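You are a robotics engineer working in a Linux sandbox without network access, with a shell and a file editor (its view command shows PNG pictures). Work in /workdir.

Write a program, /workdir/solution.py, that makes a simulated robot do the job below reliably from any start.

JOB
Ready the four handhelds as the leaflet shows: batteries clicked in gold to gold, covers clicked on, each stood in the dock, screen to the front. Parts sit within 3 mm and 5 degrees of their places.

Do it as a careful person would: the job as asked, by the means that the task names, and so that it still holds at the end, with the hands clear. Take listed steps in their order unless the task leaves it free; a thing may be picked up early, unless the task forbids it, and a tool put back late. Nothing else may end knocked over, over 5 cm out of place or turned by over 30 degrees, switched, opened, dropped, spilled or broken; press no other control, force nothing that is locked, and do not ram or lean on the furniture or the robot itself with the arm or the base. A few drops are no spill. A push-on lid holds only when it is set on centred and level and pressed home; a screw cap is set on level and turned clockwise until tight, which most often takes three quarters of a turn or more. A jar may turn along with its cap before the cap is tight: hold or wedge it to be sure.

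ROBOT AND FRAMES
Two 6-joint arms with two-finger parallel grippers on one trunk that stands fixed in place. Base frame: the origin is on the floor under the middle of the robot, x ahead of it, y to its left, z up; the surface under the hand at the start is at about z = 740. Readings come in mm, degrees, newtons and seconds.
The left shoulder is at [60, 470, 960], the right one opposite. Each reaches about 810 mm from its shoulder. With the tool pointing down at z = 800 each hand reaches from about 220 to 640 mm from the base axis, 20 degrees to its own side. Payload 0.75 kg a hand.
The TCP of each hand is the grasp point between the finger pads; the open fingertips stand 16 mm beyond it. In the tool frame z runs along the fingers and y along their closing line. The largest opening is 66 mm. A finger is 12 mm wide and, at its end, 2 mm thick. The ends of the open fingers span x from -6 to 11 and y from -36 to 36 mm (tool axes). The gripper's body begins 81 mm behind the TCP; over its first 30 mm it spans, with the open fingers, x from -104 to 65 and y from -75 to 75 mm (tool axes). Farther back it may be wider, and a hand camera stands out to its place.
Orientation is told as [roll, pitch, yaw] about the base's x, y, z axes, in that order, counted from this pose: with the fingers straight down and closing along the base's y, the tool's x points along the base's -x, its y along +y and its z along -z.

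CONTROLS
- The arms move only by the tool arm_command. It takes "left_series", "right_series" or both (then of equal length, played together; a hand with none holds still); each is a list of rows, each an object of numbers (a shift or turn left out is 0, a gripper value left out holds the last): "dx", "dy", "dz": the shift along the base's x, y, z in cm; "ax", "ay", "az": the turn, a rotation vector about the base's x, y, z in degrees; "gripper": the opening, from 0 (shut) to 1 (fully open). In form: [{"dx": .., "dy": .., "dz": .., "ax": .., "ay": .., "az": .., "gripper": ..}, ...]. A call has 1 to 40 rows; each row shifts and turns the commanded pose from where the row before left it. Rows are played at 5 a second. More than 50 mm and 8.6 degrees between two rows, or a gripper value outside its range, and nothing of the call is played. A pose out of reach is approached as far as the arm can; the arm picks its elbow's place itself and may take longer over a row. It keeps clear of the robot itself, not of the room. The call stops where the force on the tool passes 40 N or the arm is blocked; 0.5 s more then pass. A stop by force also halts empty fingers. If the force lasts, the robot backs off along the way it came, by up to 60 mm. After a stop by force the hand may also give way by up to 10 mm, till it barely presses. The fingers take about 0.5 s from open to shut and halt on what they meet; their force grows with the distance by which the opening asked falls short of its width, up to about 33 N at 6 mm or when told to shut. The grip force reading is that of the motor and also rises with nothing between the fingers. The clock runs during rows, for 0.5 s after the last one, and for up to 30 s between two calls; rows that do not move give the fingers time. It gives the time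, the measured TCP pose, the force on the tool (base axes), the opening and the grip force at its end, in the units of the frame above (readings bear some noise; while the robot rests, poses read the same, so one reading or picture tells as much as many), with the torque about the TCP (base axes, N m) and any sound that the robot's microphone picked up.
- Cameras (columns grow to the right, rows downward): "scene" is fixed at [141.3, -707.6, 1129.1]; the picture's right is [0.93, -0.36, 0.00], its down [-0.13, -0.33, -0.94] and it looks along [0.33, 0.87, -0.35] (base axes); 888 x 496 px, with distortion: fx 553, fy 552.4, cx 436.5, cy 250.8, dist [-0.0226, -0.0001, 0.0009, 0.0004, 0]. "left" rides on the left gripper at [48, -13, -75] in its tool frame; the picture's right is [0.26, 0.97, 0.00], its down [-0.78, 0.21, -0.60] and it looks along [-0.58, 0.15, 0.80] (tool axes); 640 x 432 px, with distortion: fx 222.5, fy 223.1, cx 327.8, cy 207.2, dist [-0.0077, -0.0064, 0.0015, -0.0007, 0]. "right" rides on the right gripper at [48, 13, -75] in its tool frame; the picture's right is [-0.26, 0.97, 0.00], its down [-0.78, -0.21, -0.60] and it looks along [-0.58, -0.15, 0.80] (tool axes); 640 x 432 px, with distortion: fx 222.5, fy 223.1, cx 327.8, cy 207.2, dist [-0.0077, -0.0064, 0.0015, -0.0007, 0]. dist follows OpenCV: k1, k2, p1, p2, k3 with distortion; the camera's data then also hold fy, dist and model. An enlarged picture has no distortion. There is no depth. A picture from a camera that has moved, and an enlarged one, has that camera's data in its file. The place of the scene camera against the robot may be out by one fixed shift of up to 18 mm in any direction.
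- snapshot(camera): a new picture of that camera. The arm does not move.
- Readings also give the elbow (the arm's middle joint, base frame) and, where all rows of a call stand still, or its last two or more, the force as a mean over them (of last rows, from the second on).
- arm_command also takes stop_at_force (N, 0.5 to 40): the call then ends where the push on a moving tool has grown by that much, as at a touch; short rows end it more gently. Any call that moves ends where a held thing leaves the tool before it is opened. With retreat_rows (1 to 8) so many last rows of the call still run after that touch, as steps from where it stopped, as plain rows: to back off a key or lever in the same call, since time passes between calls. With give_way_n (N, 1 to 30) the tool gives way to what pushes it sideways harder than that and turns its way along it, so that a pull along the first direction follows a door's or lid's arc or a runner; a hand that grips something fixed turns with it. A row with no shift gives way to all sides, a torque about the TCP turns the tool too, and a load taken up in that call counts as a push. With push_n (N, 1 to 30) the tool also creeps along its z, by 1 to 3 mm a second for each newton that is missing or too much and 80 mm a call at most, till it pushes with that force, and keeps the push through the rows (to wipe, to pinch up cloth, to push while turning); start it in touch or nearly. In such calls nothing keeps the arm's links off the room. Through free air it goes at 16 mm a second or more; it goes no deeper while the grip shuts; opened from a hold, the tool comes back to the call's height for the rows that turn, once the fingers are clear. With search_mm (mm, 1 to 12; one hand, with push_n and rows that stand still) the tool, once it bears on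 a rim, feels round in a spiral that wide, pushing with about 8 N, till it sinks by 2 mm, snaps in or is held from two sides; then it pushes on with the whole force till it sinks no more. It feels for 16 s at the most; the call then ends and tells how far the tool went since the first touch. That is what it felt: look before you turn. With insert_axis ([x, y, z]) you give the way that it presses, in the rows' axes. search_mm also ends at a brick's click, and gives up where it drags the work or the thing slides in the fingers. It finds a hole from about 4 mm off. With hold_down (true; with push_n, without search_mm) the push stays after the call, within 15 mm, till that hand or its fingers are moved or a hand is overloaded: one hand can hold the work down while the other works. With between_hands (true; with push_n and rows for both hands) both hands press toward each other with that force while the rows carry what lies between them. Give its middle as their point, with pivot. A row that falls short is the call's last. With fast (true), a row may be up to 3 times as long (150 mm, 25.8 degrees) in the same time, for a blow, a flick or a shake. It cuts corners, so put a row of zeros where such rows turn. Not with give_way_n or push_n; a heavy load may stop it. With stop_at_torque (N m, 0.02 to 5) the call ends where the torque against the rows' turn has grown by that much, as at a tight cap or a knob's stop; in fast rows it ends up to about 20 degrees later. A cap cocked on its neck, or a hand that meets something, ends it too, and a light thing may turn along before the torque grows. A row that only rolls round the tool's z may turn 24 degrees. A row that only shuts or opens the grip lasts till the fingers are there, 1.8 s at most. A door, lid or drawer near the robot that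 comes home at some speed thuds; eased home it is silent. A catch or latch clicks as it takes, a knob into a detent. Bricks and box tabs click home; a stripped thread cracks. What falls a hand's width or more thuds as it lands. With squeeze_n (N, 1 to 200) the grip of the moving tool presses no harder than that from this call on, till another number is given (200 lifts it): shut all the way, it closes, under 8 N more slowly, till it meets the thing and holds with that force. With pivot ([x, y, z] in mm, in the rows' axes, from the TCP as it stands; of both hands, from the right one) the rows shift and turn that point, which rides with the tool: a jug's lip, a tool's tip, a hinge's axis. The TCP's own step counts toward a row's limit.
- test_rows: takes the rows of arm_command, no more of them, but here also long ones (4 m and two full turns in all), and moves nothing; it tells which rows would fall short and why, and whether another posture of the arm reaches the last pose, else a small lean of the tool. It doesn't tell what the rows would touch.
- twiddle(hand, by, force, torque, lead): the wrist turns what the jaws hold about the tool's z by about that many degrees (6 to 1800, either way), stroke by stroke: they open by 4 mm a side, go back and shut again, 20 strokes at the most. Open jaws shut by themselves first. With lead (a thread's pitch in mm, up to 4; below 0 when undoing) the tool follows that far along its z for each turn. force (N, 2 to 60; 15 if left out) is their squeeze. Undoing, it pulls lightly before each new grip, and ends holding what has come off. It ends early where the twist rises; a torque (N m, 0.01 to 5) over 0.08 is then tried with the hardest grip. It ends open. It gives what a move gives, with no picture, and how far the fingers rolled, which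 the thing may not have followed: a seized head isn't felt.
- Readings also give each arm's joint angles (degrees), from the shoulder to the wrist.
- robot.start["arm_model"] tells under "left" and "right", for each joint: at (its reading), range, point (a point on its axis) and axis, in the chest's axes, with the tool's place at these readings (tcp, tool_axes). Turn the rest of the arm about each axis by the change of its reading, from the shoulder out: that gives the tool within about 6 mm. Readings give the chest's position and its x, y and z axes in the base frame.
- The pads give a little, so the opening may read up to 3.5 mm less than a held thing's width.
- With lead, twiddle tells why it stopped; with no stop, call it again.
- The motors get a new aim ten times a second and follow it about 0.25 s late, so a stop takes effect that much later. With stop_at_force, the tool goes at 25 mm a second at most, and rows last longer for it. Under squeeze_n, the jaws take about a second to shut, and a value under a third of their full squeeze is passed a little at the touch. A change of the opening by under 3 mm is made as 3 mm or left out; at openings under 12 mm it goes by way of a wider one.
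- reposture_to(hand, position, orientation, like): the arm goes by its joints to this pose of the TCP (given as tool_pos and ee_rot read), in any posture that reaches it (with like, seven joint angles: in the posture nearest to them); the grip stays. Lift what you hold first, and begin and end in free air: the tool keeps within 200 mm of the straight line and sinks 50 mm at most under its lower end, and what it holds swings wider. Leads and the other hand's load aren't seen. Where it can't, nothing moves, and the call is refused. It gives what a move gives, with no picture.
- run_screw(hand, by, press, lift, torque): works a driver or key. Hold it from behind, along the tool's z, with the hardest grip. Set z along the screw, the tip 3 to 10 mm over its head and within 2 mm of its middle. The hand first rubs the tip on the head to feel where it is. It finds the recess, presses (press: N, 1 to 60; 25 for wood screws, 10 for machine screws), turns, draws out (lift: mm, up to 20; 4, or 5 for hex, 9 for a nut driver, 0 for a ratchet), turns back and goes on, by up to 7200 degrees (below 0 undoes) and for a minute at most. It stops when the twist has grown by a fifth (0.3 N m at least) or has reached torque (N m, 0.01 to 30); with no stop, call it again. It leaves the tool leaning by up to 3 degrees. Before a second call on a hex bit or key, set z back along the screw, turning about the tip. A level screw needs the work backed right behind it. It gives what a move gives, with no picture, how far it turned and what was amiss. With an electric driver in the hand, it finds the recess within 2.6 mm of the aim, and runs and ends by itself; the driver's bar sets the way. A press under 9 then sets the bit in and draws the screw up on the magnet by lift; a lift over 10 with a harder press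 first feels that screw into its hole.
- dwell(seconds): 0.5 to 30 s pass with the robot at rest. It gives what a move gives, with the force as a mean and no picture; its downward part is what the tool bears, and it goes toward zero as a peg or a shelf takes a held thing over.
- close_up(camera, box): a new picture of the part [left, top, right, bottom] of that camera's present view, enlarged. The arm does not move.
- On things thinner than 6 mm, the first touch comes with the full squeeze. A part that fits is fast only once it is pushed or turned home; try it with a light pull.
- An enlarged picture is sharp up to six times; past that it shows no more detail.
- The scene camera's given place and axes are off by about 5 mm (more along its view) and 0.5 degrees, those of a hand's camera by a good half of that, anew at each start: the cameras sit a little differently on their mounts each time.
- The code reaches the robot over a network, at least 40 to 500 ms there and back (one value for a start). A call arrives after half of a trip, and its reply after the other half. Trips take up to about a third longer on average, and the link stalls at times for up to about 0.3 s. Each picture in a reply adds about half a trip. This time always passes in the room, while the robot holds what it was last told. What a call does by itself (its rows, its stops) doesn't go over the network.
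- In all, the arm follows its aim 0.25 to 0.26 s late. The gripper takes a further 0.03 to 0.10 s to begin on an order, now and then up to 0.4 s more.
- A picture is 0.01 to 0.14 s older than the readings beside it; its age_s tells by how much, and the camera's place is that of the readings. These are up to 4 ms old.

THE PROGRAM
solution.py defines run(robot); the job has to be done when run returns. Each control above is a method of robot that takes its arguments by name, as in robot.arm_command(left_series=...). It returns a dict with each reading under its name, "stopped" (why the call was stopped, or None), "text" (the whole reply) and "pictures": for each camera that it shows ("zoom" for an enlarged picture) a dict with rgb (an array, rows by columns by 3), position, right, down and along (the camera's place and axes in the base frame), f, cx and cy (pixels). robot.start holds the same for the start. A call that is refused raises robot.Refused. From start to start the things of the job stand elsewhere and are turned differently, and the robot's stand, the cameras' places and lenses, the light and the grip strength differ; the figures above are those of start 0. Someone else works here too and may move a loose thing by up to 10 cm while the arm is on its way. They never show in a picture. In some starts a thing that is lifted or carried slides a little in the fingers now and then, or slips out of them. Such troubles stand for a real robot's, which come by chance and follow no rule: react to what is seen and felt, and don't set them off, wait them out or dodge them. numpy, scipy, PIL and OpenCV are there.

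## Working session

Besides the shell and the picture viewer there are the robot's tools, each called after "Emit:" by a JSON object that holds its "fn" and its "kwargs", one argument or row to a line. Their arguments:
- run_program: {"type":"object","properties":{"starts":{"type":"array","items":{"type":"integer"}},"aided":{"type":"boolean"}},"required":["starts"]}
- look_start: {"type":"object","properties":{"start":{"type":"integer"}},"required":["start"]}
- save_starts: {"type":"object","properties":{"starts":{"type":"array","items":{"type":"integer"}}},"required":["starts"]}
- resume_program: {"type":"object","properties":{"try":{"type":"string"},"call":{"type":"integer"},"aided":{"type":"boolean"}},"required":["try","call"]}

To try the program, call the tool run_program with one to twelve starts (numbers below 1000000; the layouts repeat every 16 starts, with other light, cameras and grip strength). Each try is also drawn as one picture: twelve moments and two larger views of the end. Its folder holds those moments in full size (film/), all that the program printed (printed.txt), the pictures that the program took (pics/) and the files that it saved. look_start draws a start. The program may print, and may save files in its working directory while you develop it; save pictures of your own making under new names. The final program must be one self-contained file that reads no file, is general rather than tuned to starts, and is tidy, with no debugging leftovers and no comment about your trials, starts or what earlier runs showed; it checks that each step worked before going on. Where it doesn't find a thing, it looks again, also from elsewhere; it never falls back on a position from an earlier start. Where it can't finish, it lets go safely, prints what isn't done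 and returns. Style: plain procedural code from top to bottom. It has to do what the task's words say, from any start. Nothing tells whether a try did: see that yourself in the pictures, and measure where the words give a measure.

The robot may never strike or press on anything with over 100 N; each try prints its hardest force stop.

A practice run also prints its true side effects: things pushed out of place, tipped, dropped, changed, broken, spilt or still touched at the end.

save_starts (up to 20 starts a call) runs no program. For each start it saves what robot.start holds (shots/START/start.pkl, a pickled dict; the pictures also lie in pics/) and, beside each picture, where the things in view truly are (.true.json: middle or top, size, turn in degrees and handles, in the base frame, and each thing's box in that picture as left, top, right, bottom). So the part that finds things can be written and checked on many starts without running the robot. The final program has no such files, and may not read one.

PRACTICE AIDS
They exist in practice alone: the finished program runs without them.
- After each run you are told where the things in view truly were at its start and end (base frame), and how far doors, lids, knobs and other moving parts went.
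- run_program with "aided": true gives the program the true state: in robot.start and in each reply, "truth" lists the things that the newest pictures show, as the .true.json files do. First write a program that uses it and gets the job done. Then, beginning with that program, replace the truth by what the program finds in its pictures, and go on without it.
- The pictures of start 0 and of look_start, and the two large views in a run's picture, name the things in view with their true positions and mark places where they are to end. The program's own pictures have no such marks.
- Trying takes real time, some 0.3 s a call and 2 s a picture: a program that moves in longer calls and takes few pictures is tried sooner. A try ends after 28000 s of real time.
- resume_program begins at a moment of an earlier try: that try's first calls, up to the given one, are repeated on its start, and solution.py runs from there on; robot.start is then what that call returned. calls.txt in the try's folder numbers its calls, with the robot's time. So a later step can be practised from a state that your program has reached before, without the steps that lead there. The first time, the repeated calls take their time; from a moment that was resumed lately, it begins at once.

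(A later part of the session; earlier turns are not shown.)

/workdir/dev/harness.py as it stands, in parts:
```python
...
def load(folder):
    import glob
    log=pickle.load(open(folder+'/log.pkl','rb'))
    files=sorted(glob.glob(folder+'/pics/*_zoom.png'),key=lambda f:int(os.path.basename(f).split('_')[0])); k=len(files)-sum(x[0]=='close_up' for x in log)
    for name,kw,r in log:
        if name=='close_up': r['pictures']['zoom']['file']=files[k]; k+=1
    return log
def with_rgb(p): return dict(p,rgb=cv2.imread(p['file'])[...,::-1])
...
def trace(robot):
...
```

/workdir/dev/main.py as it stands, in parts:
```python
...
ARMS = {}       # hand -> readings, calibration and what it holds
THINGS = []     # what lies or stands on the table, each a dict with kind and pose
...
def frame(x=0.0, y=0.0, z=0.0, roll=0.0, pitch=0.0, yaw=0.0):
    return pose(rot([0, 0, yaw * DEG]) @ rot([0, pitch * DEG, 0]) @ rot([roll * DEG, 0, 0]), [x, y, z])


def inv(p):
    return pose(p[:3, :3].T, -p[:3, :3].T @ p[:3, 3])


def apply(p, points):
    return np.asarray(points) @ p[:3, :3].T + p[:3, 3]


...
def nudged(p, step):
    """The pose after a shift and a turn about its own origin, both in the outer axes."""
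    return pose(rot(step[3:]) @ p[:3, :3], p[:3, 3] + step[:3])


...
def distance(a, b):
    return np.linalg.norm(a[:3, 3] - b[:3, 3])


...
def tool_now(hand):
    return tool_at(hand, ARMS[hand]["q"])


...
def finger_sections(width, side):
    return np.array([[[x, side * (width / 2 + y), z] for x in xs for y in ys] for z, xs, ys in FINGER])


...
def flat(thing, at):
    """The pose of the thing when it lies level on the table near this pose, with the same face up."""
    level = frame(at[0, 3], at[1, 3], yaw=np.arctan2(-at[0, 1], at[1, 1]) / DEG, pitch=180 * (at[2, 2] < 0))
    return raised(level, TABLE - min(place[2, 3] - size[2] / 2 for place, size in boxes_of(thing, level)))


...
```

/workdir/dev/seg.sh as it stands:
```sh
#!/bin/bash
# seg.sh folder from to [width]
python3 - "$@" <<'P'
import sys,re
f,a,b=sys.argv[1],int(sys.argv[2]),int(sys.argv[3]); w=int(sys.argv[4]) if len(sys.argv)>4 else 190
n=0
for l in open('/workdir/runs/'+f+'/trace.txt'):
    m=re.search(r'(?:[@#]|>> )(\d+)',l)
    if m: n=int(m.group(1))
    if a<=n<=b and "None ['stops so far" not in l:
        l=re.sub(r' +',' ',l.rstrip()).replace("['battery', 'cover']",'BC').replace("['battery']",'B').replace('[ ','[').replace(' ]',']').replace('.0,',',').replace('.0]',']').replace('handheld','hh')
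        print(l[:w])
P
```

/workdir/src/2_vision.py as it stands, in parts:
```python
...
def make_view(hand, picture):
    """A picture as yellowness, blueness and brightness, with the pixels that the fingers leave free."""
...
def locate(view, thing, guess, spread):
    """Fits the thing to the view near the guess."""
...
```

View /workdir/runs/028_start3/film.png

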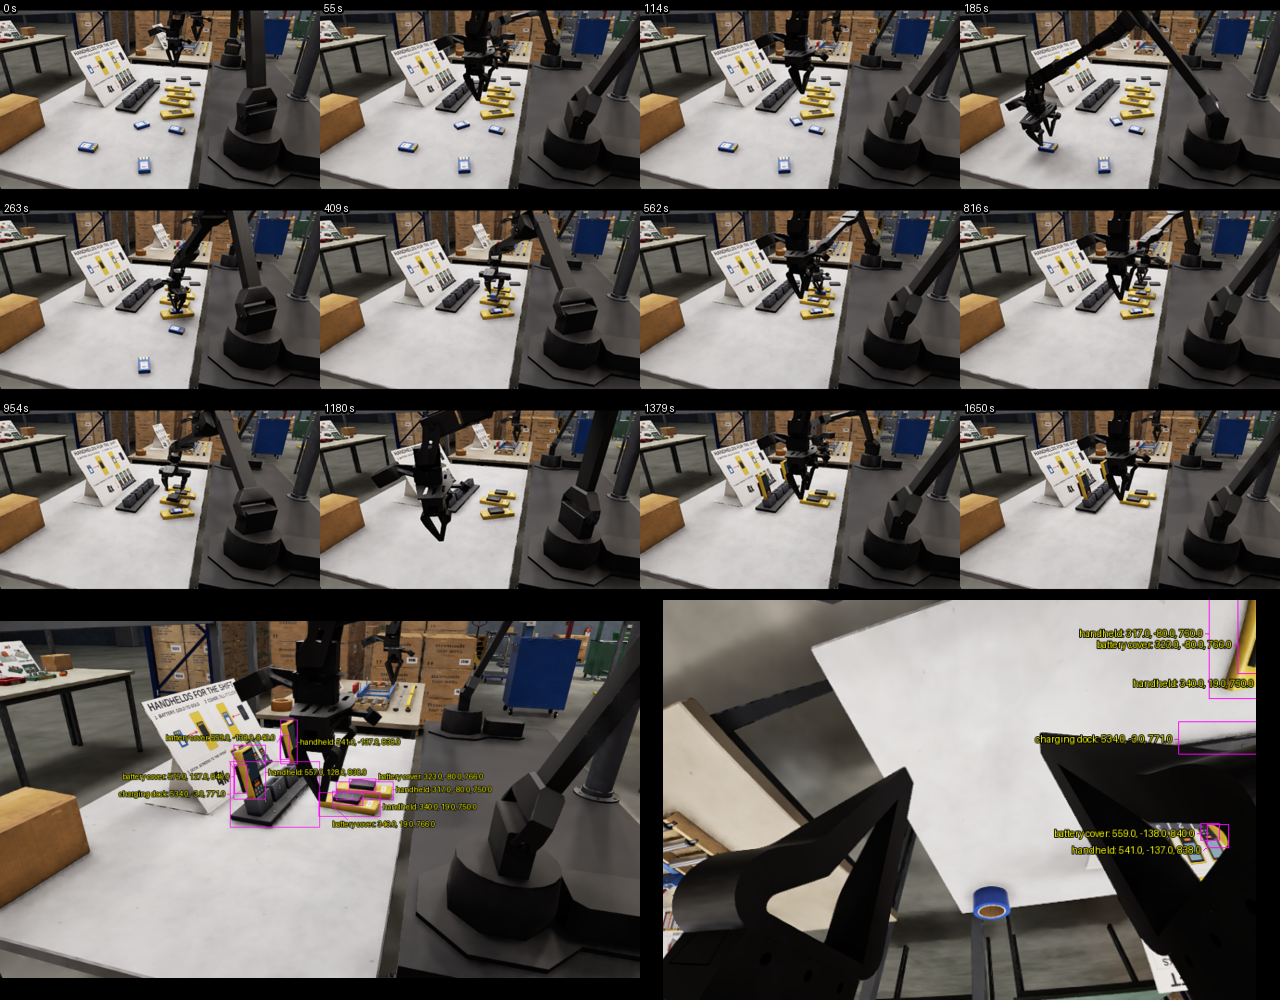

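```bash
cd /workdir && dev/seg.sh 028_start3 294 498 150 | awk 'NR<=46'; cat dev/p2.py dev/p4.py
```

```text
move_part @294 t=420 battery
pick @294 t=420 right battery[351.1 20.3 777.7] [0. 4.9 15.6] [-180. -10. -90.]
 see #298 battery [] 116/0.95 moved [2.4 1.4 0.] [0.3 -0. -0.] at [348.5 19.2 777.8] [-0.3 0.1 174.3] true [347, 19, 776] yaw 174.0 tilt 0
 approach @302 22 True [-1.9 -2.2 -0.8 -0.4 0.5 -0.2] F [-4. -6.5 1.7]
 see #303 battery [] 114/0.93 moved [0.1 -0.2 -0.2] [0.1 0. -0.] at [348.4 19.5 777.6] [-0.2 0.1 174.3] true [347, 19, 776] yaw 174.0 tilt 0
 approach @308 0 True [0.7 -1.7 -1.8 -0.3 -0.1 0.2] F [-3. -5.2 1.9]
 see #311 battery [] 101/0.93 moved [-0.1 -0.6 0.5] [0.7 -1. 0.1] at [346.3 15.3 802.1] [1.8 -1.4 174.6] true [345, 15, 800] yaw 175.0 tilt 1
fit_part @312 t=449 right battery[330.1 -68.1 799.3] hh[325.5 -70. 750.] [0. 6. 12.] [0. 0. 0.]
 see #313 battery [] 86/0.78 moved [-0. -0.1 -0.4] [-0.6 -0.4 0.1] at [329.9 -68.1 798.9] [-0.7 -0.8 -86.7] true [328, -67, 798] yaw -87.0 tilt 1
 see #313 hh [] 95/1.00 moved [0.2 -1.5 1.6] [-0.1 0. -0.] at [324. -70.3 751.6] [-0.1 0. -86.7] true [322, -69, 750] yaw -87.0 tilt 0
 approach @319 17.0 True [0.2 -0.6 -1. -0.2 0.1 -0.2] F [-2.6 -3.5 1.9]
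 see #320 battery [] 82/0.77 moved [-0.5 0. 1.] [-1.1 -0.1 0.1] at [330.2 -70.1 780.6] [-1.3 -0.3 -86.7] true [329, -69, 778] yaw -87.0 tilt 1
 see #320 hh [] 113/0.99 moved [-0.1 -0.2 0.4] [-0.2 -0.1 -0.1] at [323.8 -70.2 751.9] [-0.4 -0. -86.8] true [322, -69, 750] yaw -87.0 tilt 0
 approach @324 7.0 True [-0. -0.6 -0.9 -0.2 0.1 -0.3] F [-0.9 -2.4 1.8]
 press @328 9 [-0.3 -0.5 1.2] F [-3.1 -3.9 9.4] False
 press @336 32 [-0.2 -0.6 0.7] F [1. -0.1 32.2] False
 see #339 battery [] 79/0.72 moved [-0. 0.6 -0.7] [1.7 -0.7 -0.1] at [327.4 -74.5 788.5] [0.5 -1.7 -87.] true [325, -73, 787] yaw -87.0 tilt 1
 see #339 hh [] 89/1.00 moved [2.5 -1. -0.4] [0.2 0. -0.4] at [322.9 -72.7 751.6] [-0.2 -0. -87.2] true [321, -72, 750] yaw -87.0 tilt 0
 approach @346 17.0 True [-0.7 -0.1 -0.2 -0.1 0.1 0.2] F [0.8 0.9 1.5]
 see #347 battery [] 78/0.72 moved [0.3 -0.2 0.5] [-0.4 -0.2 0.2] at [328.1 -72.8 780.9] [-0.7 -0.3 -86.8] true [327, -72, 779] yaw -87.0 tilt 2
 see #347 hh [] 102/1.00 moved [0.3 -0.5 0.2] [-0.1 -0.1 -0.] at [322.5 -73.1 751.8] [-0.3 -0.1 -87.3] true [321, -72, 750] yaw -87.0 tilt 0
 approach @349 7.0 True [-0.3 -0.6 0.9 -0.1 0.1 0.] F [1. 0.3 1.2]
 press @354 9 [-0.2 -0.7 0.8] F [1.5 1.5 10.9] False
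 press @362 32 [-0. -0.8 0.5] F [2.2 1.5 32.9] False
 see #365 battery [] 77/0.71 moved [0.1 0.7 1.4] [0.7 -0.6 -0.] at [326.1 -77.2 788.9] [-0.2 -1.3 -87.2] true [324, -76, 788] yaw -88.0 tilt 2
 see #365 hh [] 91/1.00 moved [2.4 -0.9 0.] [0.1 0. -0.2] at [321.7 -75.5 751.9] [-0.2 -0.1 -87.5] true [320, -74, 750] yaw -88.0 tilt 0
 approach @372 17.0 True [-0.1 -1. -0.5 -0. 0.1 0.1] F [-1.7 -2.5 1.7]
 see #373 battery [] 84/0.78 moved [0.2 -0.3 1.2] [-1.5 0.4 0.2] at [328.1 -77.1 781.5] [-1.8 0.3 -87.2] true [327, -76, 779] yaw -88.0 tilt 3
 see #373 hh [] 100/0.93 moved [0.1 -0.1 0.1] [-0.1 -0.1 -0.] at [321.6 -75.5 751.9] [-0.3 -0.1 -87.5] true [320, -74, 750] yaw -88.0 tilt 0
 approach @376 7.0 True [1.3 0.2 0.5 -0.1 -0.3 -0.] F [1.3 -0.1 1.2]
 press @381 9 [-0.2 0.8 1.5] F [-1.2 -0.9 10.4] False
 press @390 32 [-0. 0.6 1.2] F [0.4 0.2 36.1] False
 see #393 battery [] 77/0.71 moved [0.3 0.3 -0.4] [1.5 -0.7 -0.2] at [326.1 -79. 789.9] [0.9 -1.4 -87.7] true [324, -78, 789] yaw -88.0 tilt 2
 see #393 hh [] 89/1.00 moved [0.8 0.6 -0.2] [0.1 -0. -0.5] at [322.2 -76.3 751.7] [-0.2 -0.1 -88.] true [321, -75, 750] yaw -88.0 tilt 0
 approach @399 17.0 True [-0.5 0.6 -0.6 -0.2 0.2 0.2] F [-6.2 -6.9 -0.1]
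 see #400 battery [] 79/0.73 moved [0.4 -0. 0.1] [-0.3 -0.2 0.] at [327. -75.2 780.2] [-0.8 -0.5 -87.7] true [325, -74, 779] yaw -88.0 tilt 3
 see #400 hh [] 103/1.00 moved [0.1 -0. 0.] [-0. -0. 0.] at [322.2 -76.4 751.7] [-0.2 -0.1 -88.] true [321, -75, 750] yaw -88.0 tilt 0
 approach @403 7.0 True [-1.1 -0.9 0.4 -0.3 0.3 -0.] F [-3. -2.6 1.4]
 press @408 9 [-0.3 -0.6 1.2] F [-2.9 -4.1 10.7] False
 press @416 32 [-0.1 -0.7 1.] F [1.8 0.8 34.6] False
 see #419 battery [] 78/0.72 moved [-0.1 0.5 0.6] [0.2 -0.3 -0.1] at [324.8 -80. 789.2] [-0.9 -1.3 -88.] true [323, -79, 788] yaw -88.0 tilt 3
 see #419 hh [] 93/1.00 moved [0.6 -0.9 -0.1] [0. 0. -0.2] at [321.3 -76.9 751.7] [-0.2 -0.1 -88.2] true [320, -76, 750] yaw -88.0 tilt 0
 approach @427 17.0 True [-0.4 0.5 -1.3 0.1 -0.1 -0.2] F [-3.3 -3.2 0.4]
 see #428 battery [] 79/0.73 moved [0.8 -0.1 -0.7] [-0.4 0.2 0.1] at [326.2 -77.7 778.7] [-0.5 0.2 -88.3] true [325, -77, 777] yaw -89.0 tilt 4
 see #428 hh [] 102/1.00 moved [-0. -0.2 0.2] [-0. -0. -0.] at [321.2 -76.9 751.8] [-0.2 -0.1 -88.2] true [320, -76, 750] yaw -88.0 tilt 0
 approach @431 7.0 True [0.5 -0.1 0.1 0.1 0.1 -0.2] F [-1. -2. 1.7]
from harness import *
LL=pickle.load(open('/workdir/dev/layouts.pkl','rb'))
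KIND={'handheld':'handheld','battery':'battery','battery cover':'cover','charging dock':'dock'}
def setup(s):
    M.start_arms(pickle.load(open('/workdir/shots/0/start.pkl','rb'))); M.THINGS.clear()
    for t in LL[s]:
        if t['name'] in KIND:
            th=M.new_thing(KIND[t['name']],None); th['pose']=M.flat(th,M.frame(*t['centre'],yaw=t['yaw'])); M.THINGS.append(th)
def lean(g): return np.degrees(np.arcsin(g[2,0]))
def play(out):
    for kind in ('battery','cover'):
        while M.things(kind) and len(out)<40:
            mv=M.plan_part(kind)
            if not mv:
                d=M.plan_drag(kind)
                if not d: out.append('STUCK'); return
                out.append('drag%s'%d[3][:2].round()); d[1]['pose']=M.shifted(d[1]['pose'],d[3]); continue
            hand,g,part,hh,place=mv
            seat=abs(place[0,0])>.5
            out.append('%s%s%+.0f'%(hand[0].upper(),'' if seat else '*',lean(g)))
            if seat: hh['parts'].append(kind); M.forget(part)
            else: part['pose']=hh['pose']@place; part['on']=hh
        out.append('|')
    while M.undocked() and len(out)<50:
        try:
            hand,g,g2,hh,t=M.plan_handheld()
            if g2 is not None: M.plan_meeting(hand,g,g2,hh)
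        except M.Mishap as e: out.append('STUCK '+str(e)); return
        if isinstance(t,int): out.append('%s%+.0f%s>%d'%(hand[0].upper(),lean(g),'' if g2 is None else 'h%+.0f'%lean(g2),t)); hh['slot']=t; hh['pose']=M.things('dock')[0]['pose']@M.SLOTS[t]
        else: out.append('%s*%s'%(hand[0].upper(),t[:2,3].round())); hh['pose']=t
if __name__=='__main__':
  for s in map(int,sys.argv[1:]):
    setup(s); out=[]; t0=time.time(); play(out); print(s,*out,'%.0fs'%(time.time()-t0),flush=True)
from p2 import *
def why(hand,tool,thing,back=M.UP):
    pts=M.apply(tool,M.hand_points(M.opening_for(thing))); f,b=pts[:-len(M.BODY)],pts[-len(M.BODY):]
    return 'q %s spare %.0f %.0f fgap %.0f bgap %.0f deck %.0f'%(np.degrees(M.joints_for(hand,tool)).round(),M.spare(hand,tool),M.spare(hand,M.shifted(tool,back*45)),M.clearance(f,M.obstacles(thing)),M.clearance(b,M.obstacles(thing)),M.gap_between(b,[M.DECK]))
for s,i in ((6,0),(8,1),(9,0)):
    setup(s); p=M.things('battery')[i]; print(s,p['pose'][:3,3])
    for flip in (0,1):
        for lean in (-36,-20,0,20,30,40):
            print('  ',flip,lean,why('left',p['pose']@M.grasp_on('battery',0,lean,flip),p))
for s,k in ((12,3),(13,1)):
    setup(s); h=M.things('handheld')[0]; at=M.things('dock')[0]['pose']@M.SLOTS[k]; print(s,at[:3,3])
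    for hand in M.SIDE:
        for g,_ in M.DOCKING[4:]:
            print('  ',hand,why(hand,at@g,h,at[:3,1]*62/45),'%.0f'%M.spare(hand,at@g@M.frame(z=-45)))
```

```bash
cd /workdir && python3 -c "
import pickle
s=pickle.load(open('shots/12/start.pkl','rb'))
for j in s['arm_model']['right']['joints'] if 'joints' in s['arm_model']['right'] else [s['arm_model']['right']]: print(j)
"
```

```text
{'at': [51.13, 12.62, 0.0, 82.15, 0.11, 86.24, 50.76], 'range': [[-175.0, 175.0], [-104.0, 70.0], [0.0, 0.0], [2.0, 178.0], [-175.0, 175.0], [-105.0, 126.0], [-175.0, 175.0]], 'point': [[60.0, -470.0, -48.1], [60.0, -470.0, 0.0], [60.0, -470.0, 0.0], [137.6, -373.7, 279.7], [262.7, -218.6, 263.1], [325.2, -141.0, 254.8], [323.9, -142.3, 150.1]], 'axis': [[0.0, 0.0, 1.0], [-0.7786, 0.6276, 0.0], [0.0, 0.0, 0.0], [-0.7786, 0.6276, 0.0], [0.6254, 0.7759, -0.0832], [-0.7785, 0.6277, 0.0019], [-0.0126, -0.0126, -0.9998]], 'slides': [False, False, False, False, False, False, False], 'tcp': [322.8, -143.5, 55.1], 'tool_axes': [[-0.9999, -0.0054, 0.0118], [-0.0055, 0.9999, -0.0125], [-0.0118, -0.0126, -0.9999]]}
```

```bash
cd /workdir && dev/seg.sh 028_start3 431 583 150 | grep -v "see #.* hh \[\] [0-9]*/1.00" | awk 'NR>=8' | cut -c1-150 | head -70
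```

```text
 press @462 9 [-0.7 -0.8 1.6] F [0.3 -2.6 13.5] False
 press @469 32 [-0.4 -0.8 1.3] F [1.9 0.2 34.6] False
 see #472 battery [] 76/0.70 moved [-0.3 0.4 -0.3] [1.9 -0.4 0.9] at [325. -81.4 789.4] [1.2 -1.3 -87.8] true [323, -80, 788] yaw -88.0 tilt 3
 approach @478 17.0 True [-0.4 0.4 0.3 -0.1 0.1 0.4] F [-3.3 -2.9 0.8]
 see #479 battery [] 82/0.76 moved [-0.1 0.1 0.1] [-0.8 0.8 -0.2] at [326.9 -78.1 781.2] [-1.2 0.7 -88.4] true [325, -77, 780] yaw -89.0 tilt 4
 approach @483 7.0 True [-0.2 -1.1 -2.5 -0.2 0. -0.2] F [-2.2 -2. 0.6]
 press @487 9 [-0.8 -1. 1.] F [0.8 0.5 11.4] False
 press @495 32 [-0.2 -1.1 0.6] F [0. -0.9 34.4] False
Looking the table over again: the battery does not go into its seat.
withdraw @497 t=626
set_down @498 t=627 right
 approach @506 2 True [-0.8 0.7 0. 0.2 -0. 0.2] F [-0.2 -1. 3.4]
 press @507 6 [-0.8 1. 1.8] F [-0.5 -0.7 13.3] False
survey @510 t=643
found in 3s [0, 0, 0, 0]
 dock [] None False [538.7 -2.4 749.] [0. 0. -93.6] true [534, -3, 771] yaw -93.0 tilt 0
 hh B None False [358.9 -158.9 750.] [0. 0. 86.4] true [356, -158, 750] yaw 87.0 tilt 0
 hh B None False [309.5 141.7 750.] [0. 0. -61.3] true [306, 140, 750] yaw -61.0 tilt 0
 hh [] None False [321.2 -80.5 750.] [0. 0. -89.5] true [318, -79, 750] yaw -90.0 tilt 0
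 hh B None False [342.3 22.7 750.] [0. 0. -95.9] true [340, 21, 750] yaw -96.0 tilt 0
 battery [] None False [345.9 -250.1 747.] [0. 0. 174.5] true [344, -248, 747] yaw 174.0 tilt 0
 cover [] None False [270.9 -294.6 746.2] [0. 0. 106.2] true [269, -293, 746] yaw 106.0 tilt 0
 cover [] None False [343.1 -397. 746.2] [0. 0. 104.8] true [340, -395, 746] yaw -75.0 tilt 0
 cover [] None False [434.5 -326.3 746.2] [0. 0. 96.] true [431, -325, 746] yaw -84.0 tilt 0
 cover [] None False [528.3 -254.5 746.2] [0. 0. 102.7] true [522, -251, 746] yaw -77.0 tilt 0
move_part @542 t=696 battery
pick @542 t=696 right battery[345.9 -250.1 747.] [0. 3. 15.5] [-180. 0. -90.]
 see #545 battery [] 115/0.94 moved [1.5 -1.5 1.5] [0.3 -0.1 -0.1] at [344.5 -248.5 748.5] [0.3 -0.1 174.4] true [344, -248, 747] yaw 174.0 tilt 0
 approach @549 22 True [-1.7 -2.7 -0.3 -0.3 0.2 -0.3] F [-3. -4.1 2.1]
 see #550 battery [] 115/0.94 moved [0.2 0.2 0.] [0.1 -0.1 0.] at [344.3 -248.7 748.5] [0.4 -0.2 174.5] true [344, -248, 747] yaw 174.0 tilt 0
 approach @555 0 True [2.8 2.7 1. 0.7 -0.5 -0.2] F [1.5 -0.2 2.5]
 see #558 battery [] 103/0.94 moved [-2.1 -0.1 0.2] [0.5 -0.9 0.1] at [343. -250.9 779.6] [1.2 -1.5 174.5] true [342, -250, 778] yaw 174.0 tilt 1
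fit_part @559 t=724 right battery[326.6 -83.6 808.9] hh[321.2 -80.5 750.] [0. 6. 12.] [0. 0. 0.]
 see #560 battery [] 93/0.85 moved [-0.4 0. -0.3] [-0.4 0.2 0.4] at [326.6 -83.2 808.6] [-0.2 0.5 -89.7] true [325, -82, 807] yaw -90.0 tilt 1
 approach @566 17.0 True [-0.3 0.3 0.9 0. -0.1 0.1] F [1. 0.9 2.1]
 see #567 battery [] 90/0.83 moved [-0.1 0.1 0.6] [-0. -0.1 -0.1] at [325.9 -80. 782.4] [-0.2 -0.1 -89.7] true [324, -79, 781] yaw -90.0 tilt 1
 see #567 hh [] 102/0.97 moved [0.2 -0.1 0.5] [-0. -0.1 -0.2] at [319.9 -80.6 752.3] [-0.3 -0.1 -89.9] true [318, -79, 750] yaw -90.0 tilt 0
 approach @569 7.0 True [-2.5 -1.1 0.4 -0.4 0.5 0.1] F [-1.8 -2.3 1.3]
 press @575 9 [-0.4 0.4 0.] F [0.7 0.8 10.1] False
 >> 577 None ['heard: snap']
 press @577 32 [-0.6 0.3 -1.3] F [-0.5 -0.7 14.1] True
 see #582 hh B 237/0.95 moved [-0.2 -0.8 -0.3] [0.1 -0.5 0.1] at [319.1 -80.5 752.1] [-0.2 -0.5 -89.8] true [318, -79, 750] yaw -90.0 tilt 0
move_part @582 t=746 cover
pick @582 t=746 right cover[434.5 -326.3 746.2] [0. -3. 12.5] [180. 0. 90.]
```

```bash
cd /workdir && for f in runs/02[78]_start*; do echo $f; grep -E "^  press @[0-9]+ (32|9) " $f/trace.txt | sed -E 's/ +/ /g' | awk '{print}' | grep -E "True| 32 " | sed -E 's/press @//' | tr '\n' ';' | cut -c1-900; echo; done
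```

```text
runs/027_start2
 205 9 [-1.2 0.5 -0.7] F [-2.4 1.3 16.5] True;

runs/027_start4
 107 9 [ 0.3 -0.8 -0.8] F [-1.7 4. 9.2] True; 146 9 [-0. -0.7 -0.6] F [-3.2 5. 13.3] True; 221 9 [-0.1 0.1 0.5] F [0.3 0.2 9.9] True;

runs/027_start5

runs/027_start7

runs/028_start1
 72 32 [ 0.9 -2.2 -0.4] F [-1.3 2.1 12.4] True; 114 32 [ 0.2 -0.3 -0.9] F [ 2. -1.7 12.8] True; 152 9 [ 0.3 -1.2 -0.8] F [ 0.1 1.6 11.3] True; 152 32 [ 0.3 -1.2 -0.8] F [ 0.1 1.6 11.3] True; 230 32 [ 1. 2.3 -0.5] F [-0.1 -0.2 16.8] True; 272 32 [-0.7 -0.9 -0.7] F [-0.4 -2.8 16.1] True; 314 32 [-0.6 -1.2 -1. ] F [ 0.5 0.5 11.4] True; 358 32 [-1.1 -0.6 -1.1] F [-2.8 -8.4 18.4] True; 439 32 [-0.7 1.6 -0.7] F [-0.3 1.9 20. ] True;

runs/028_start11
 87 32 [ 0.2 0.8 -0.3] F [ 0.6 0.4 16.7] True; 129 32 [ 0. 0.6 -0.3] F [ 0. 2.6 14.6] True; 170 32 [ 0.8 -0. -0.3] F [-2.1 4.2 13.4] True; 248 32 [0.2 0.4 0.2] F [-3.9 -3.2 13.8] True; 290 32 [ 0.7 -0.4 -0.8] F [-2.8 -4.8 17.5] True; 334 32 [ 1.6 0.6 -0.8] F [-1.1 -0.4 21.6] True; 412 32 [ 0.7 0. -0.4] F [-1.3 1.8 15.6] True; 491 32 [ 0.7 -0.6 -0.6] F [-0.5 1.9 17.4] True;

runs/028_start14
 69 32 [ 0.6 0.1 -0.6] F [-1.2 1.4 14.6] True; 109 9 [ 0.1 0.9 -0. ] F [ 1.1 0. 10.4] True; 109 32 [ 0.1 0.9 -0. ] F [ 1.1 0. 10.4] True; 149 32 [ 0.9 -0.4 -0.8] F [-2.6 8.2 14.3] True; 190 32 [ 0.6 0.2 -0.1] F [-2.6 4.3 10.4] True; 273 9 [-0.4 -0.6 -0.8] F [-0.2 0.2 10.8] True; 273 32 [-0.4 -0.6 -0.8] F [-0.2 0.2 10.8] True; 335 32 [-0.3 -1.4 -1. ] F [-0.2 0.6 18.7] True; 430 32 [-0.4 0.5 -0.9] F [-0.1 1.4 19.2] True; 512 32 [ 0.1 0.4 -0.7] F [ 0. 0.8 15.5] True;

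runs/028_start15
 70 32 [ 1.1 -1.4 -0.3] F [-1. 2.6 16. ] True; 108 32 [ 0.8 1.2 -0.4] F [ 0.2 2.1 14.1] True; 221 32 [-0.7 0.3 -1.1] F [-1.8 0. 12.3] True; 316 32 [-1.1 -0.4 -0.1] F [-3.1 -5. 15.8] True; 358 32 [-0.5 -0.4 -0.8] F [-3.3 -3.9 19. ] True; 401 32 [0. 0.2 0.1] F [-1.9 -4.7 15.2] True; 445 32 [ 0.8 -1.1 -0.6] F [ 0.7 -1. 17.3] True; 525 32 [ 0.3 0.3 -0.5] F [-2.9 4.2 17.4] True;

runs/028_start3
 129 32 [ 1.3 -0.8 -0.7] F [-3.9 6.4 21.2] True; 172 32 [ 0.1 -1. -0.4] F [ 0.7 0.1 22.5] True; 251 32 [ 0.6 -0.1 -0. ] F [-1.4 -1.4 17. ] True; 336 32 [-0.2 -0.6 0.7] F [ 1. -0.1 32.2] False; 362 32 [-0. -0.8 0.5] F [ 2.2 1.5 32.9] False; 390 32 [-0. 0.6 1.2] F [ 0.4 0.2 36.1] False; 416 32 [-0.1 -0.7 1. ] F [ 1.8 0.8 34.6] False; 444 32 [1.1 0.5 1. ] F [ 2.3 0.1 35.3] False; 469 32 [-0.4 -0.8 1.3] F [ 1.9 0.2 34.6] False; 495 32 [-0.2 -1.1 0.6] F [ 0. -0.9 34.4] False; 577 32 [-0.6 0.3 -1.3] F [-0.5 -0.7 14.1] True; 620 32 [-0.1 -0. -1. ] F [-1.3 -1.1 23.8] True; 662 32 [-1.5 -1. -0.6] F [-3.7 -4.8 11.7] True; 706 32 [-0.3 -0.7 -0.9] F [-0.7 -2.3 25.1] True; 788 32 [ 0.2 -0.2 -0.9] F [ 1. 0.6 20.2] True;

runs/028_start6
 70 32 [-0.9 1.2 -0.7] F [-1.6 3.3 13.5] True; 118 32 [ 0.7 0.5 -0.4] F [ 0.3 1.4 32.2] False; 155 32 [ 0.4 -1. -0.6] F [-1.2 3. 16.9] True; 235 32 [0.3 0.7 0.3] F [-0.9 -1.4 16.7] True; 277 32 [-0.4 -0.3 -1.5] F [-2.2 4.7 14.3] True; 321 32 [-0.3 -0. -0.7] F [ 0.3 2.6 15.6] True; 366 32 [-2.1 -0.1 -0.6] F [-4.7 -5.3 23. ] True; 411 32 [-0. 0.8 -0.8] F [-0.3 0.7 18.8] True; 508 32 [ 0.2 0.3 -1.2] F [ 0.9 -0.5 15.6] True;
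```

```bash
cd /workdir && cat > dev/g1.py <<'E'
from harness import *
import glob,re
for folder in sorted(glob.glob('/workdir/runs/028_*')):
    F=pickle.load(open(folder+'/fits.pkl','rb'))
    presses=[(int(m.group(1)),m.group(2),m.group(3)) for m in re.finditer(r'press @(\d+) 32 \[.*?(\S+) *\] F.*(True|False)',open(folder+'/trace.txt').read())]
    out=[]
    for n,z,ok in presses:
        f=[f for f in F if f['view']['call']<n and f['snap'][2]['kind'] in('battery','cover')][-1]
        A,T,thing=copy.deepcopy(f['snap']); M.ARMS.clear(); M.ARMS.update(A); hand=f['view']['hand']
        g=M.inv(f['pose'])@M.tool_now(hand)
        tips=M.apply(g,np.r_[M.finger_sections(A[hand]['width'],1)[0],M.finger_sections(A[hand]['width'],-1)[0]])
        out.append('%s%d:%.1f%s'%(thing['kind'][0],n,tips[:,2].min(),'' if ok=='True' else 'X'))
    print(folder[-8:],*out)
E
python3 dev/g1.py
```

```text
8_start1 b72:1.4 b114:0.4 b152:1.7 b230:-0.7 c272:-1.0 c314:-1.6 c358:-2.2 c439:-2.2
_start11 b87:3.7 b129:-0.5 b170:3.3 b248:-1.1 c290:-2.0 c334:-1.7 c412:-3.9 c491:2.2
_start14 b69:0.3 b109:-0.2 b149:1.2 b190:0.6 c273:-0.7 c335:-2.7 c430:-2.0 c512:-3.2
_start15 b70:-0.1 b108:0.9 b221:0.2 b316:-0.0 c358:-1.1 c401:-3.8 c445:-2.7 c525:-4.2
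8_start3 b129:1.5 b172:2.6 b251:-1.2 b336:-2.3X b362:-2.2X b390:-2.8X b416:-2.4X b444:-2.4X b469:-2.8X b495:-2.2X b577:1.8 c620:-1.6 c662:-1.9 c706:-1.8 c788:-1.6
8_start6 b70:1.2 b118:-0.7X b155:-0.3 b235:-1.8 b277:1.8 c321:-3.2 c366:-2.3 c411:-2.1 c508:-1.5
```

```bash
cd /workdir && for a in "028_start11 513 520" "028_start11 868 876" "028_start14 200 207" "028_start14 726 733" "028_start15 110 117"; do echo "== $a"; dev/seg.sh $a 190; done
```

```text
== 028_start11 513 520
 see #515 hh BC 217/0.90 moved [-0.1 0.2 -0.4] [0.3 -0. -0.2] at [349.5 -123.5 775.1] [-0.8 -1.6 -90.3] true [348, -121, 774] yaw -90.0 tilt 1
hand_over @515 t=645 right [0. 45. -11.] [-0. 0. 90.]
 see #519 hh BC 179/0.52 117/0.41 moved [-3.8 2.9 -37.] [10.8 -4.9 -2.2] at [327.9 -0.4 917.9] [74.7 -0.3 0.1] true [326, 2, 917] yaw 1.0 tilt 75
Looking the table over again: the hh is not where it was.
withdraw @519 t=658
== 028_start11 868 876
 approach @870 0 True [-1.8 0.4 -0.3 0.2 0.3 0.1] F [-2.1 2.7 2.3]
 see #873 hh BC 232/0.97 moved [-0.4 -0.3 -0.3] [0. 0. -0.] at [324.7 85.2 776.] [-0.6 1.2 -89.3] true [323, 85, 777] yaw -89.0 tilt 1
hand_over @873 t=1191 left [0. 48.9 -13.2] [-0. -20. 90.]
 >> 874 stopped in row 3 (left hand): the held thing left the tool; the commanded pose is now the measured one []
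Looking the table over again: the left hand was stopped: stopped in row 3 (left hand): the held thing left the tool; the commanded pose is now the measured one.
withdraw @874 t=1194
== 028_start14 200 207
 approach @205 22 True [-0.1 -1.2 0.2 -0.3 0.1 -0.2] F [1.1 -0.8 2.9]
 see #206 cover [] 0/0.00 0/0.00 moved [14.1 6.6 -4.] [2.6 -0.1 0.4] at [474.7 -254.5 747.1] [-0. 0.1 99.8] true [490, -271, 746] yaw -79.0 tilt 0
Looking the table over again: the cover is not where it was.
withdraw @206 t=281
== 028_start14 726 733
 see #728 hh BC 204/0.87 moved [1.6 0.3 0.4] [-0. 0.1 0.1] at [331.6 1.6 773.4] [-0.8 -1.4 -94.9] true [331, 6, 772] yaw -95.0 tilt 2
hand_over @728 t=958 right [0. 45. -11.] [-0. 0. 90.]
 see #732 hh BC 188/0.55 185/0.54 moved [3.2 -3.8 2.6] [0.2 2. 0.2] at [388.7 -49.4 904.5] [73.7 1.1 15.4] true [388, -43, 905] yaw 16.0 tilt 74
Looking the table over again: the hh is not where it was.
withdraw @732 t=972
== 028_start15 110 117
 see #113 hh B 243/0.94 moved [0.2 0.4 0.1] [0.2 -0.3 -0.] at [333.9 123.8 751.4] [0.6 -0.3 -98.3] true [331, 121, 750] yaw -98.0 tilt 0
move_part @113 t=151 battery
pick @113 t=151 left battery[305.3 394.1 747.] [0. 1. 16.8] [-180. 10. -90.]
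 see #116 battery [] 0/0.00 22/0.18 moved [-18. -15.7 -2.1] [-0.1 -0. -0.6] at [305.3 394.1 747.] [0. 0. 138.8] true [303, 390, 747] yaw 138.0 tilt 0
Looking the table over again: the battery is not where it was.
withdraw @116 t=156
survey @117 t=160
found in 5s [0, 0, 0, 0]
 dock [] None False [494.5 -77.4 749.] [0. 0. -85.4] true [490, -78, 771] yaw -86.0 tilt 0
 hh B None False [333.6 123.4 750.] [0. 0. -98.4] true [331, 121, 750] yaw -98.0 tilt 0
 hh [] None False [302.4 -62.8 750.] [0. 0. -82.] true [299, -62, 750] yaw -82.0 tilt 0
 hh [] None False [266.2 -179.3 750.] [0. 0. -87.] true [262, -178, 750] yaw -87.0 tilt 0
 hh B None False [314.8 24.2 750.] [0. 0. -92.5] true [312, 23, 750] yaw -92.0 tilt 0
 battery [] None False [626.7 296.1 747.] [0. 0. -176.9] true [622, 292, 747] yaw -178.0 tilt 0
 battery [] None False [356.3 425.6 747.] [0. 0. 138.8] true [354, 420, 747] yaw 138.0 tilt 0
 cover [] None False [264.5 -279.9 746.2] [0. 0. 81.7] true [261, -278, 746] yaw -99.0 tilt 0
 cover [] None False [363.2 -312.3 746.2] [0. 0. 118.1] true [358, -311, 746] yaw 118.0 tilt 0
 cover [] None False [235.7 -398.9 746.2] [0. 0. 130.8] true [231, -397, 746] yaw 130.0 tilt 0
 cover [] None False [484.7 -402.2 746.2] [0. 0. 101.] true [478, -402, 746] yaw -79.0 tilt 0
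```

```bash
cd /workdir && python3 dev/v1.py 028_start11 519 && cp dev/v.png dev/va.png && python3 dev/v1.py 028_start14 732 && python3 -c "
import cv2,numpy as np
a,b=cv2.imread('dev/va.png'),cv2.imread('dev/v.png'); cv2.imwrite('dev/v.png',np.hstack([a,b]))"; grep -h -A1 "^hand_over" runs/02[78]*/trace.txt | grep "see #" | sed -E "s/.*cover'\] //; s/ +/ /g" | cut -c1-75
```

```text
292/0.85 moved [ 0.1 -0.3 -2.5] [-0.8 0.3 -0.2] at [326.8 -3.8 916.2] [ 73.
288/0.84 moved [ 4.4 2.2 -2.3] [-0.2 -0.9 0.6] at [325.6 -1.1 917.8] [ 74.8
296/0.87 moved [-3. -2.6 -3.4] [-0.9 0.2 -0. ] at [324.5 3.3 914. ] [73.8 -
295/0.86 moved [-0.2 0.2 -3. ] [-0.9 0.1 0.4] at [327.1 -2.5 913.8] [ 73.6 
296/0.87 moved [ 0.4 -2.8 -3.4] [-1.4 0.2 0.2] at [329.1 3. 912. ] [73.4 -0
298/0.87 moved [ 2. 0.9 -2.6] [-0.5 -0.1 0.4] at [327.6 -3.7 918. ] [ 74. -
297/0.87 moved [ 1.6 -2.7 -2.8] [-1. 0.1 0.2] at [330.3 4. 914. ] [88.2 -0.
304/0.89 moved [ 0.8 1.4 -2.4] [-0.8 0.3 0.3] at [327.6 -4.6 920.9] [ 88.8 
179/0.52 117/0.41 moved [ -3.8 2.9 -37. ] [10.8 -4.9 -2.2] at [327.9 -0.4 9
291/0.85 moved [ 1.7 0.7 -3.8] [-0.4 0.1 0.5] at [326.4 -4.5 916.5] [ 74.1 
279/0.82 moved [ 0.6 -1.2 -4.3] [-0.8 0.5 0.3] at [327.8 4. 914.1] [73.8 -0
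277/0.81 moved [ 0.5 -1.3 -4.5] [-0.7 0.4 0.4] at [328.8 4. 913.8] [73.7 -0
287/0.84 moved [ 1.3 1.8 -3.4] [-0.8 -0. 0.5] at [326.7 -4.3 918.1] [ 73.7 
297/0.87 moved [ 2.3 -0.9 -5.5] [-0.6 0. 0.4] at [328.2 -4.5 912.7] [ 73.9 
259/0.76 moved [ 1.5 -3.7 -2.9] [-2.5 -0.1 0.4] at [332.1 1.5 914.1] [72. -
188/0.55 185/0.54 moved [ 3.2 -3.8 2.6] [0.2 2. 0.2] at [388.7 -49.4 904.5]
305/0.89 moved [ 2.5 0.8 -3.3] [-1.1 0.7 0.4] at [391.9 -45.5 905.5] [72.6 
272/0.80 moved [ 1.9 -0.2 -5.2] [-0.4 -0. 0.4] at [325.9 -8.2 919.5] [ 74.2
284/0.83 moved [ 0.9 -0.6 -5.1] [-0.6 0.4 0. ] at [327.2 -3.6 914.7] [ 74.1
261/0.76 moved [ 0.6 -0.8 -5.1] [-3. 0. 0.4] at [325.7 -2.6 913.6] [ 86.3 -
273/0.80 moved [-0.5 0.9 -2.8] [-1.5 0.9 -0.2] at [326.4 4.8 918.5] [73.1 -
280/0.82 moved [-0.7 0. -2.7] [-1.3 0.4 -0.1] at [326.9 4.6 918.6] [88.6 -0
293/0.86 moved [ 1. -2.4 -3. ] [-0.9 0.2 0.1] at [328.9 0.1 912.8] [74. -0.
159/0.46 293/0.86 moved [ 4.5 0.5 -5. ] [-1.2 -0.2 0.7] at [321.8 -6.1 915.
237/0.69 moved [ 1.1 -7.7 -2.7] [-2.6 0.7 0.1] at [327.2 1.9 904.6] [86.7 -
288/0.84 moved [ 0.7 2.1 -2.8] [-1.7 -0.1 0.5] at [327.7 3.4 915.6] [87.5 -
286/0.84 moved [ 0.4 5.4 -4.6] [-2.1 0.4 0.8] at [329.4 -4.2 920.2] [ 72.2 
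304/0.89 moved [-0.7 1.4 -3.8] [ 2.1 -0.3 0.3] at [326.1 1.7 903.7] [60.8 -
```

View /workdir/dev/v.png

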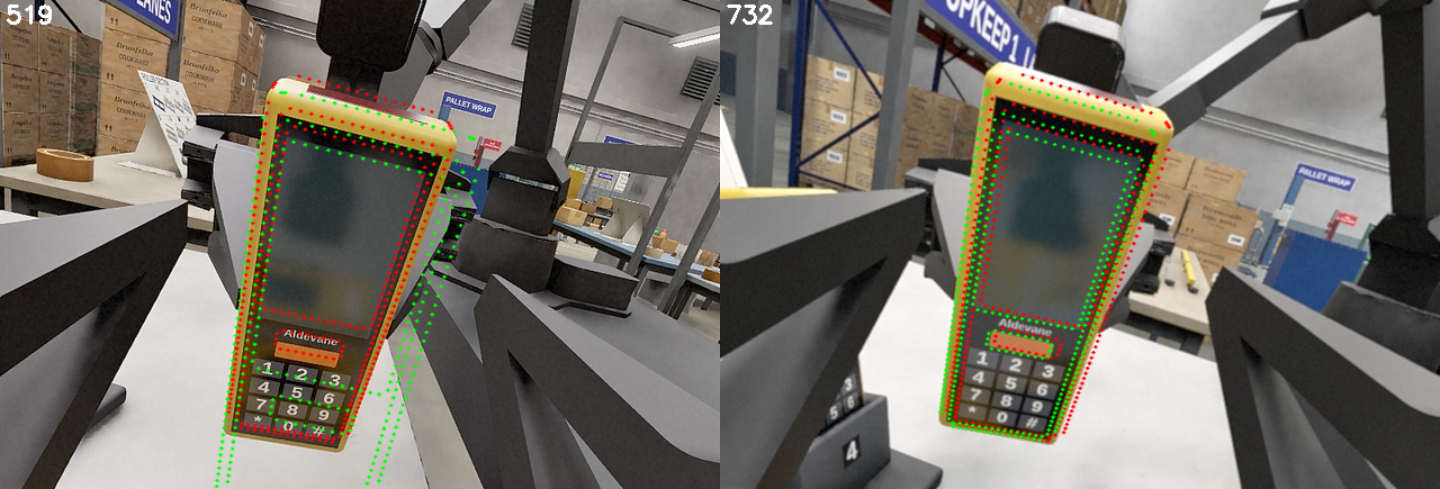

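```bash
cd /workdir && cat dev/d1.py | head -30; cat > dev/s1.py <<'E'
from harness import *
import glob
def each(folders,pick):
    for folder in folders:
        log=load(folder); F=pickle.load(open(folder+'/fits.pkl','rb'))
        pics=[x[2]['pictures']['zoom'] for x in log if x[0]=='close_up']
        for f in F:
            if pick(f):
                A,T,thing=copy.deepcopy(f['snap']); M.ARMS.clear(); M.ARMS.update(A); M.THINGS[:]=T
                yield folder,f,M.make_view(f['view']['hand'],with_rgb(pics[f['view']['n']])),thing
if __name__=='__main__':
    rng=np.random.default_rng(1)
    FS=(1,0.5,1.6,0.25,2.5)
    for name,pick in (('afar',lambda f:f['spread'][0]==7 and f['spread'][2]==7),('table',lambda f:f['spread'][0]==5 and f['view']['call']%3==0),('dock',lambda f:f['snap'][2]['kind']=='dock' and f['view']['call']%2==0)):
        res=[];t0=time.time()
        for folder,f,v,thing in each(sorted(glob.glob('/workdir/runs/028_*')),pick):
            g0=M.flat(thing,thing['pose']) if thing['kind']=='dock' else thing['pose']
            ref=max((M.locate(v,thing,g0,f['spread']*k) for k in FS),key=lambda x:x['merit'])
            if not ref['good']: continue
            for _ in range(4 if name=='afar' else 2):
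                d=rng.normal(size=6)*f['spread']*0.55
                g=ref['pose']@M.nudged(M.frame(),d); thing['pose']=g
                fits=[M.locate(v,thing,g,f['spread']*k) for k in FS]
                res.append([(x['good'],x['share'],x['merit'],M.distance(x['pose'],ref['pose'])) for x in fits])
        R=np.array(res,float); print(name,len(R),'%.0fs'%(time.time()-t0))
        def tally(label,ch):
            S=np.array([r[c] for r,c in zip(R,ch)]); print('  ',label,'fail',int((S[:,0]==0).sum()),'wrong>2',int(((S[:,0]>0)&(S[:,3]>2)).sum()),'wrong>4',int(((S[:,0]>0)&(S[:,3]>4)).sum()))
        tally('now',[0 if r[0,0] else 4 for r in R])
        for k in (2,3,5): tally('best of %d'%k,[r[:k,2].argmax() for r in R])
        tally('until .8',[next((i for i in range(5) if r[i,0] and r[i,1]>.8),r[:,2].argmax()) for r in R])
E
python3 dev/s1.py
```

```text
from v1 import *
import glob
def each(folders,kind):
  for folder in folders:
    log=load(folder); F=pickle.load(open(folder+'/fits.pkl','rb'))
    pics=[x[2]['pictures']['zoom'] for x in log if x[0]=='close_up']
    for f in F:
        if f['snap'][2]['kind']==kind:
            A,T,thing=copy.deepcopy(f['snap']); M.ARMS.clear(); M.ARMS.update(A); M.THINGS[:]=T
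            p=with_rgb(pics[f['view']['n']]); v=M.make_view(f['view']['hand'],p); yield folder,log,f,v,thing,p
if __name__=='__main__':
  ims=[];n=0
  for folder,log,f,v,thing,p in each(['/workdir/runs/027_start%d'%s for s in (4,5,7)],'dock'):
    n+=1
    if n%9: continue
    t=[x for x in log[0][2]['truth'] if x['name']=='charging dock'][0]; T=M.frame(*t['centre'][:2],749,yaw=t['yaw'])
    out=[]
    for k in range(3):
        g=M.nudged(T,np.r_[np.random.uniform(-5,5,2),0,0,0,np.random.uniform(-.02,.02)])
        fit=M.locate(v,thing,g,M.spread_of(5,5,2.5,.7,.7,1.5)); out.append(M.difference(fit['pose'],T)/np.repeat([1,M.DEG],3))
    print(folder[-6:],f['view']['call'],fit['count'],'%.2f'%fit['share'],np.mean(out,0),np.ptp(out,axis=0))
    img=np.clip((p['rgb'][...,::-1]/255.)**0.7*255,0,255).astype(np.uint8).copy()
    draw(v,thing,fit['pose'],img,(0,255,0),[b for o in M.THINGS if o is not thing for b in M.boxes_of(o)]); ims.append(cv2.resize(img,(720,486)))
  ims=ims[::len(ims)//4][:4]
  cv2.imwrite('v.png',np.vstack([np.hstack(ims[i:i+2]) for i in (0,2)]))
afar 96 34s
   now fail 5 wrong>2 10 wrong>4 5
   best of 2 fail 0 wrong>2 1 wrong>4 0
   best of 3 fail 0 wrong>2 0 wrong>4 0
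   best of 5 fail 0 wrong>2 0 wrong>4 0
   until .8 fail 0 wrong>2 0 wrong>4 0
table 130 47s
   now fail 1 wrong>2 1 wrong>4 1
   best of 2 fail 0 wrong>2 0 wrong>4 0
   best of 3 fail 0 wrong>2 0 wrong>4 0
   best of 5 fail 0 wrong>2 0 wrong>4 0
   until .8 fail 0 wrong>2 0 wrong>4 0
dock 82 45s
   now fail 1 wrong>2 1 wrong>4 0
   best of 2 fail 0 wrong>2 1 wrong>4 0
   best of 3 fail 0 wrong>2 1 wrong>4 0
   best of 5 fail 0 wrong>2 1 wrong>4 0
   until .8 fail 0 wrong>2 1 wrong>4 0
```

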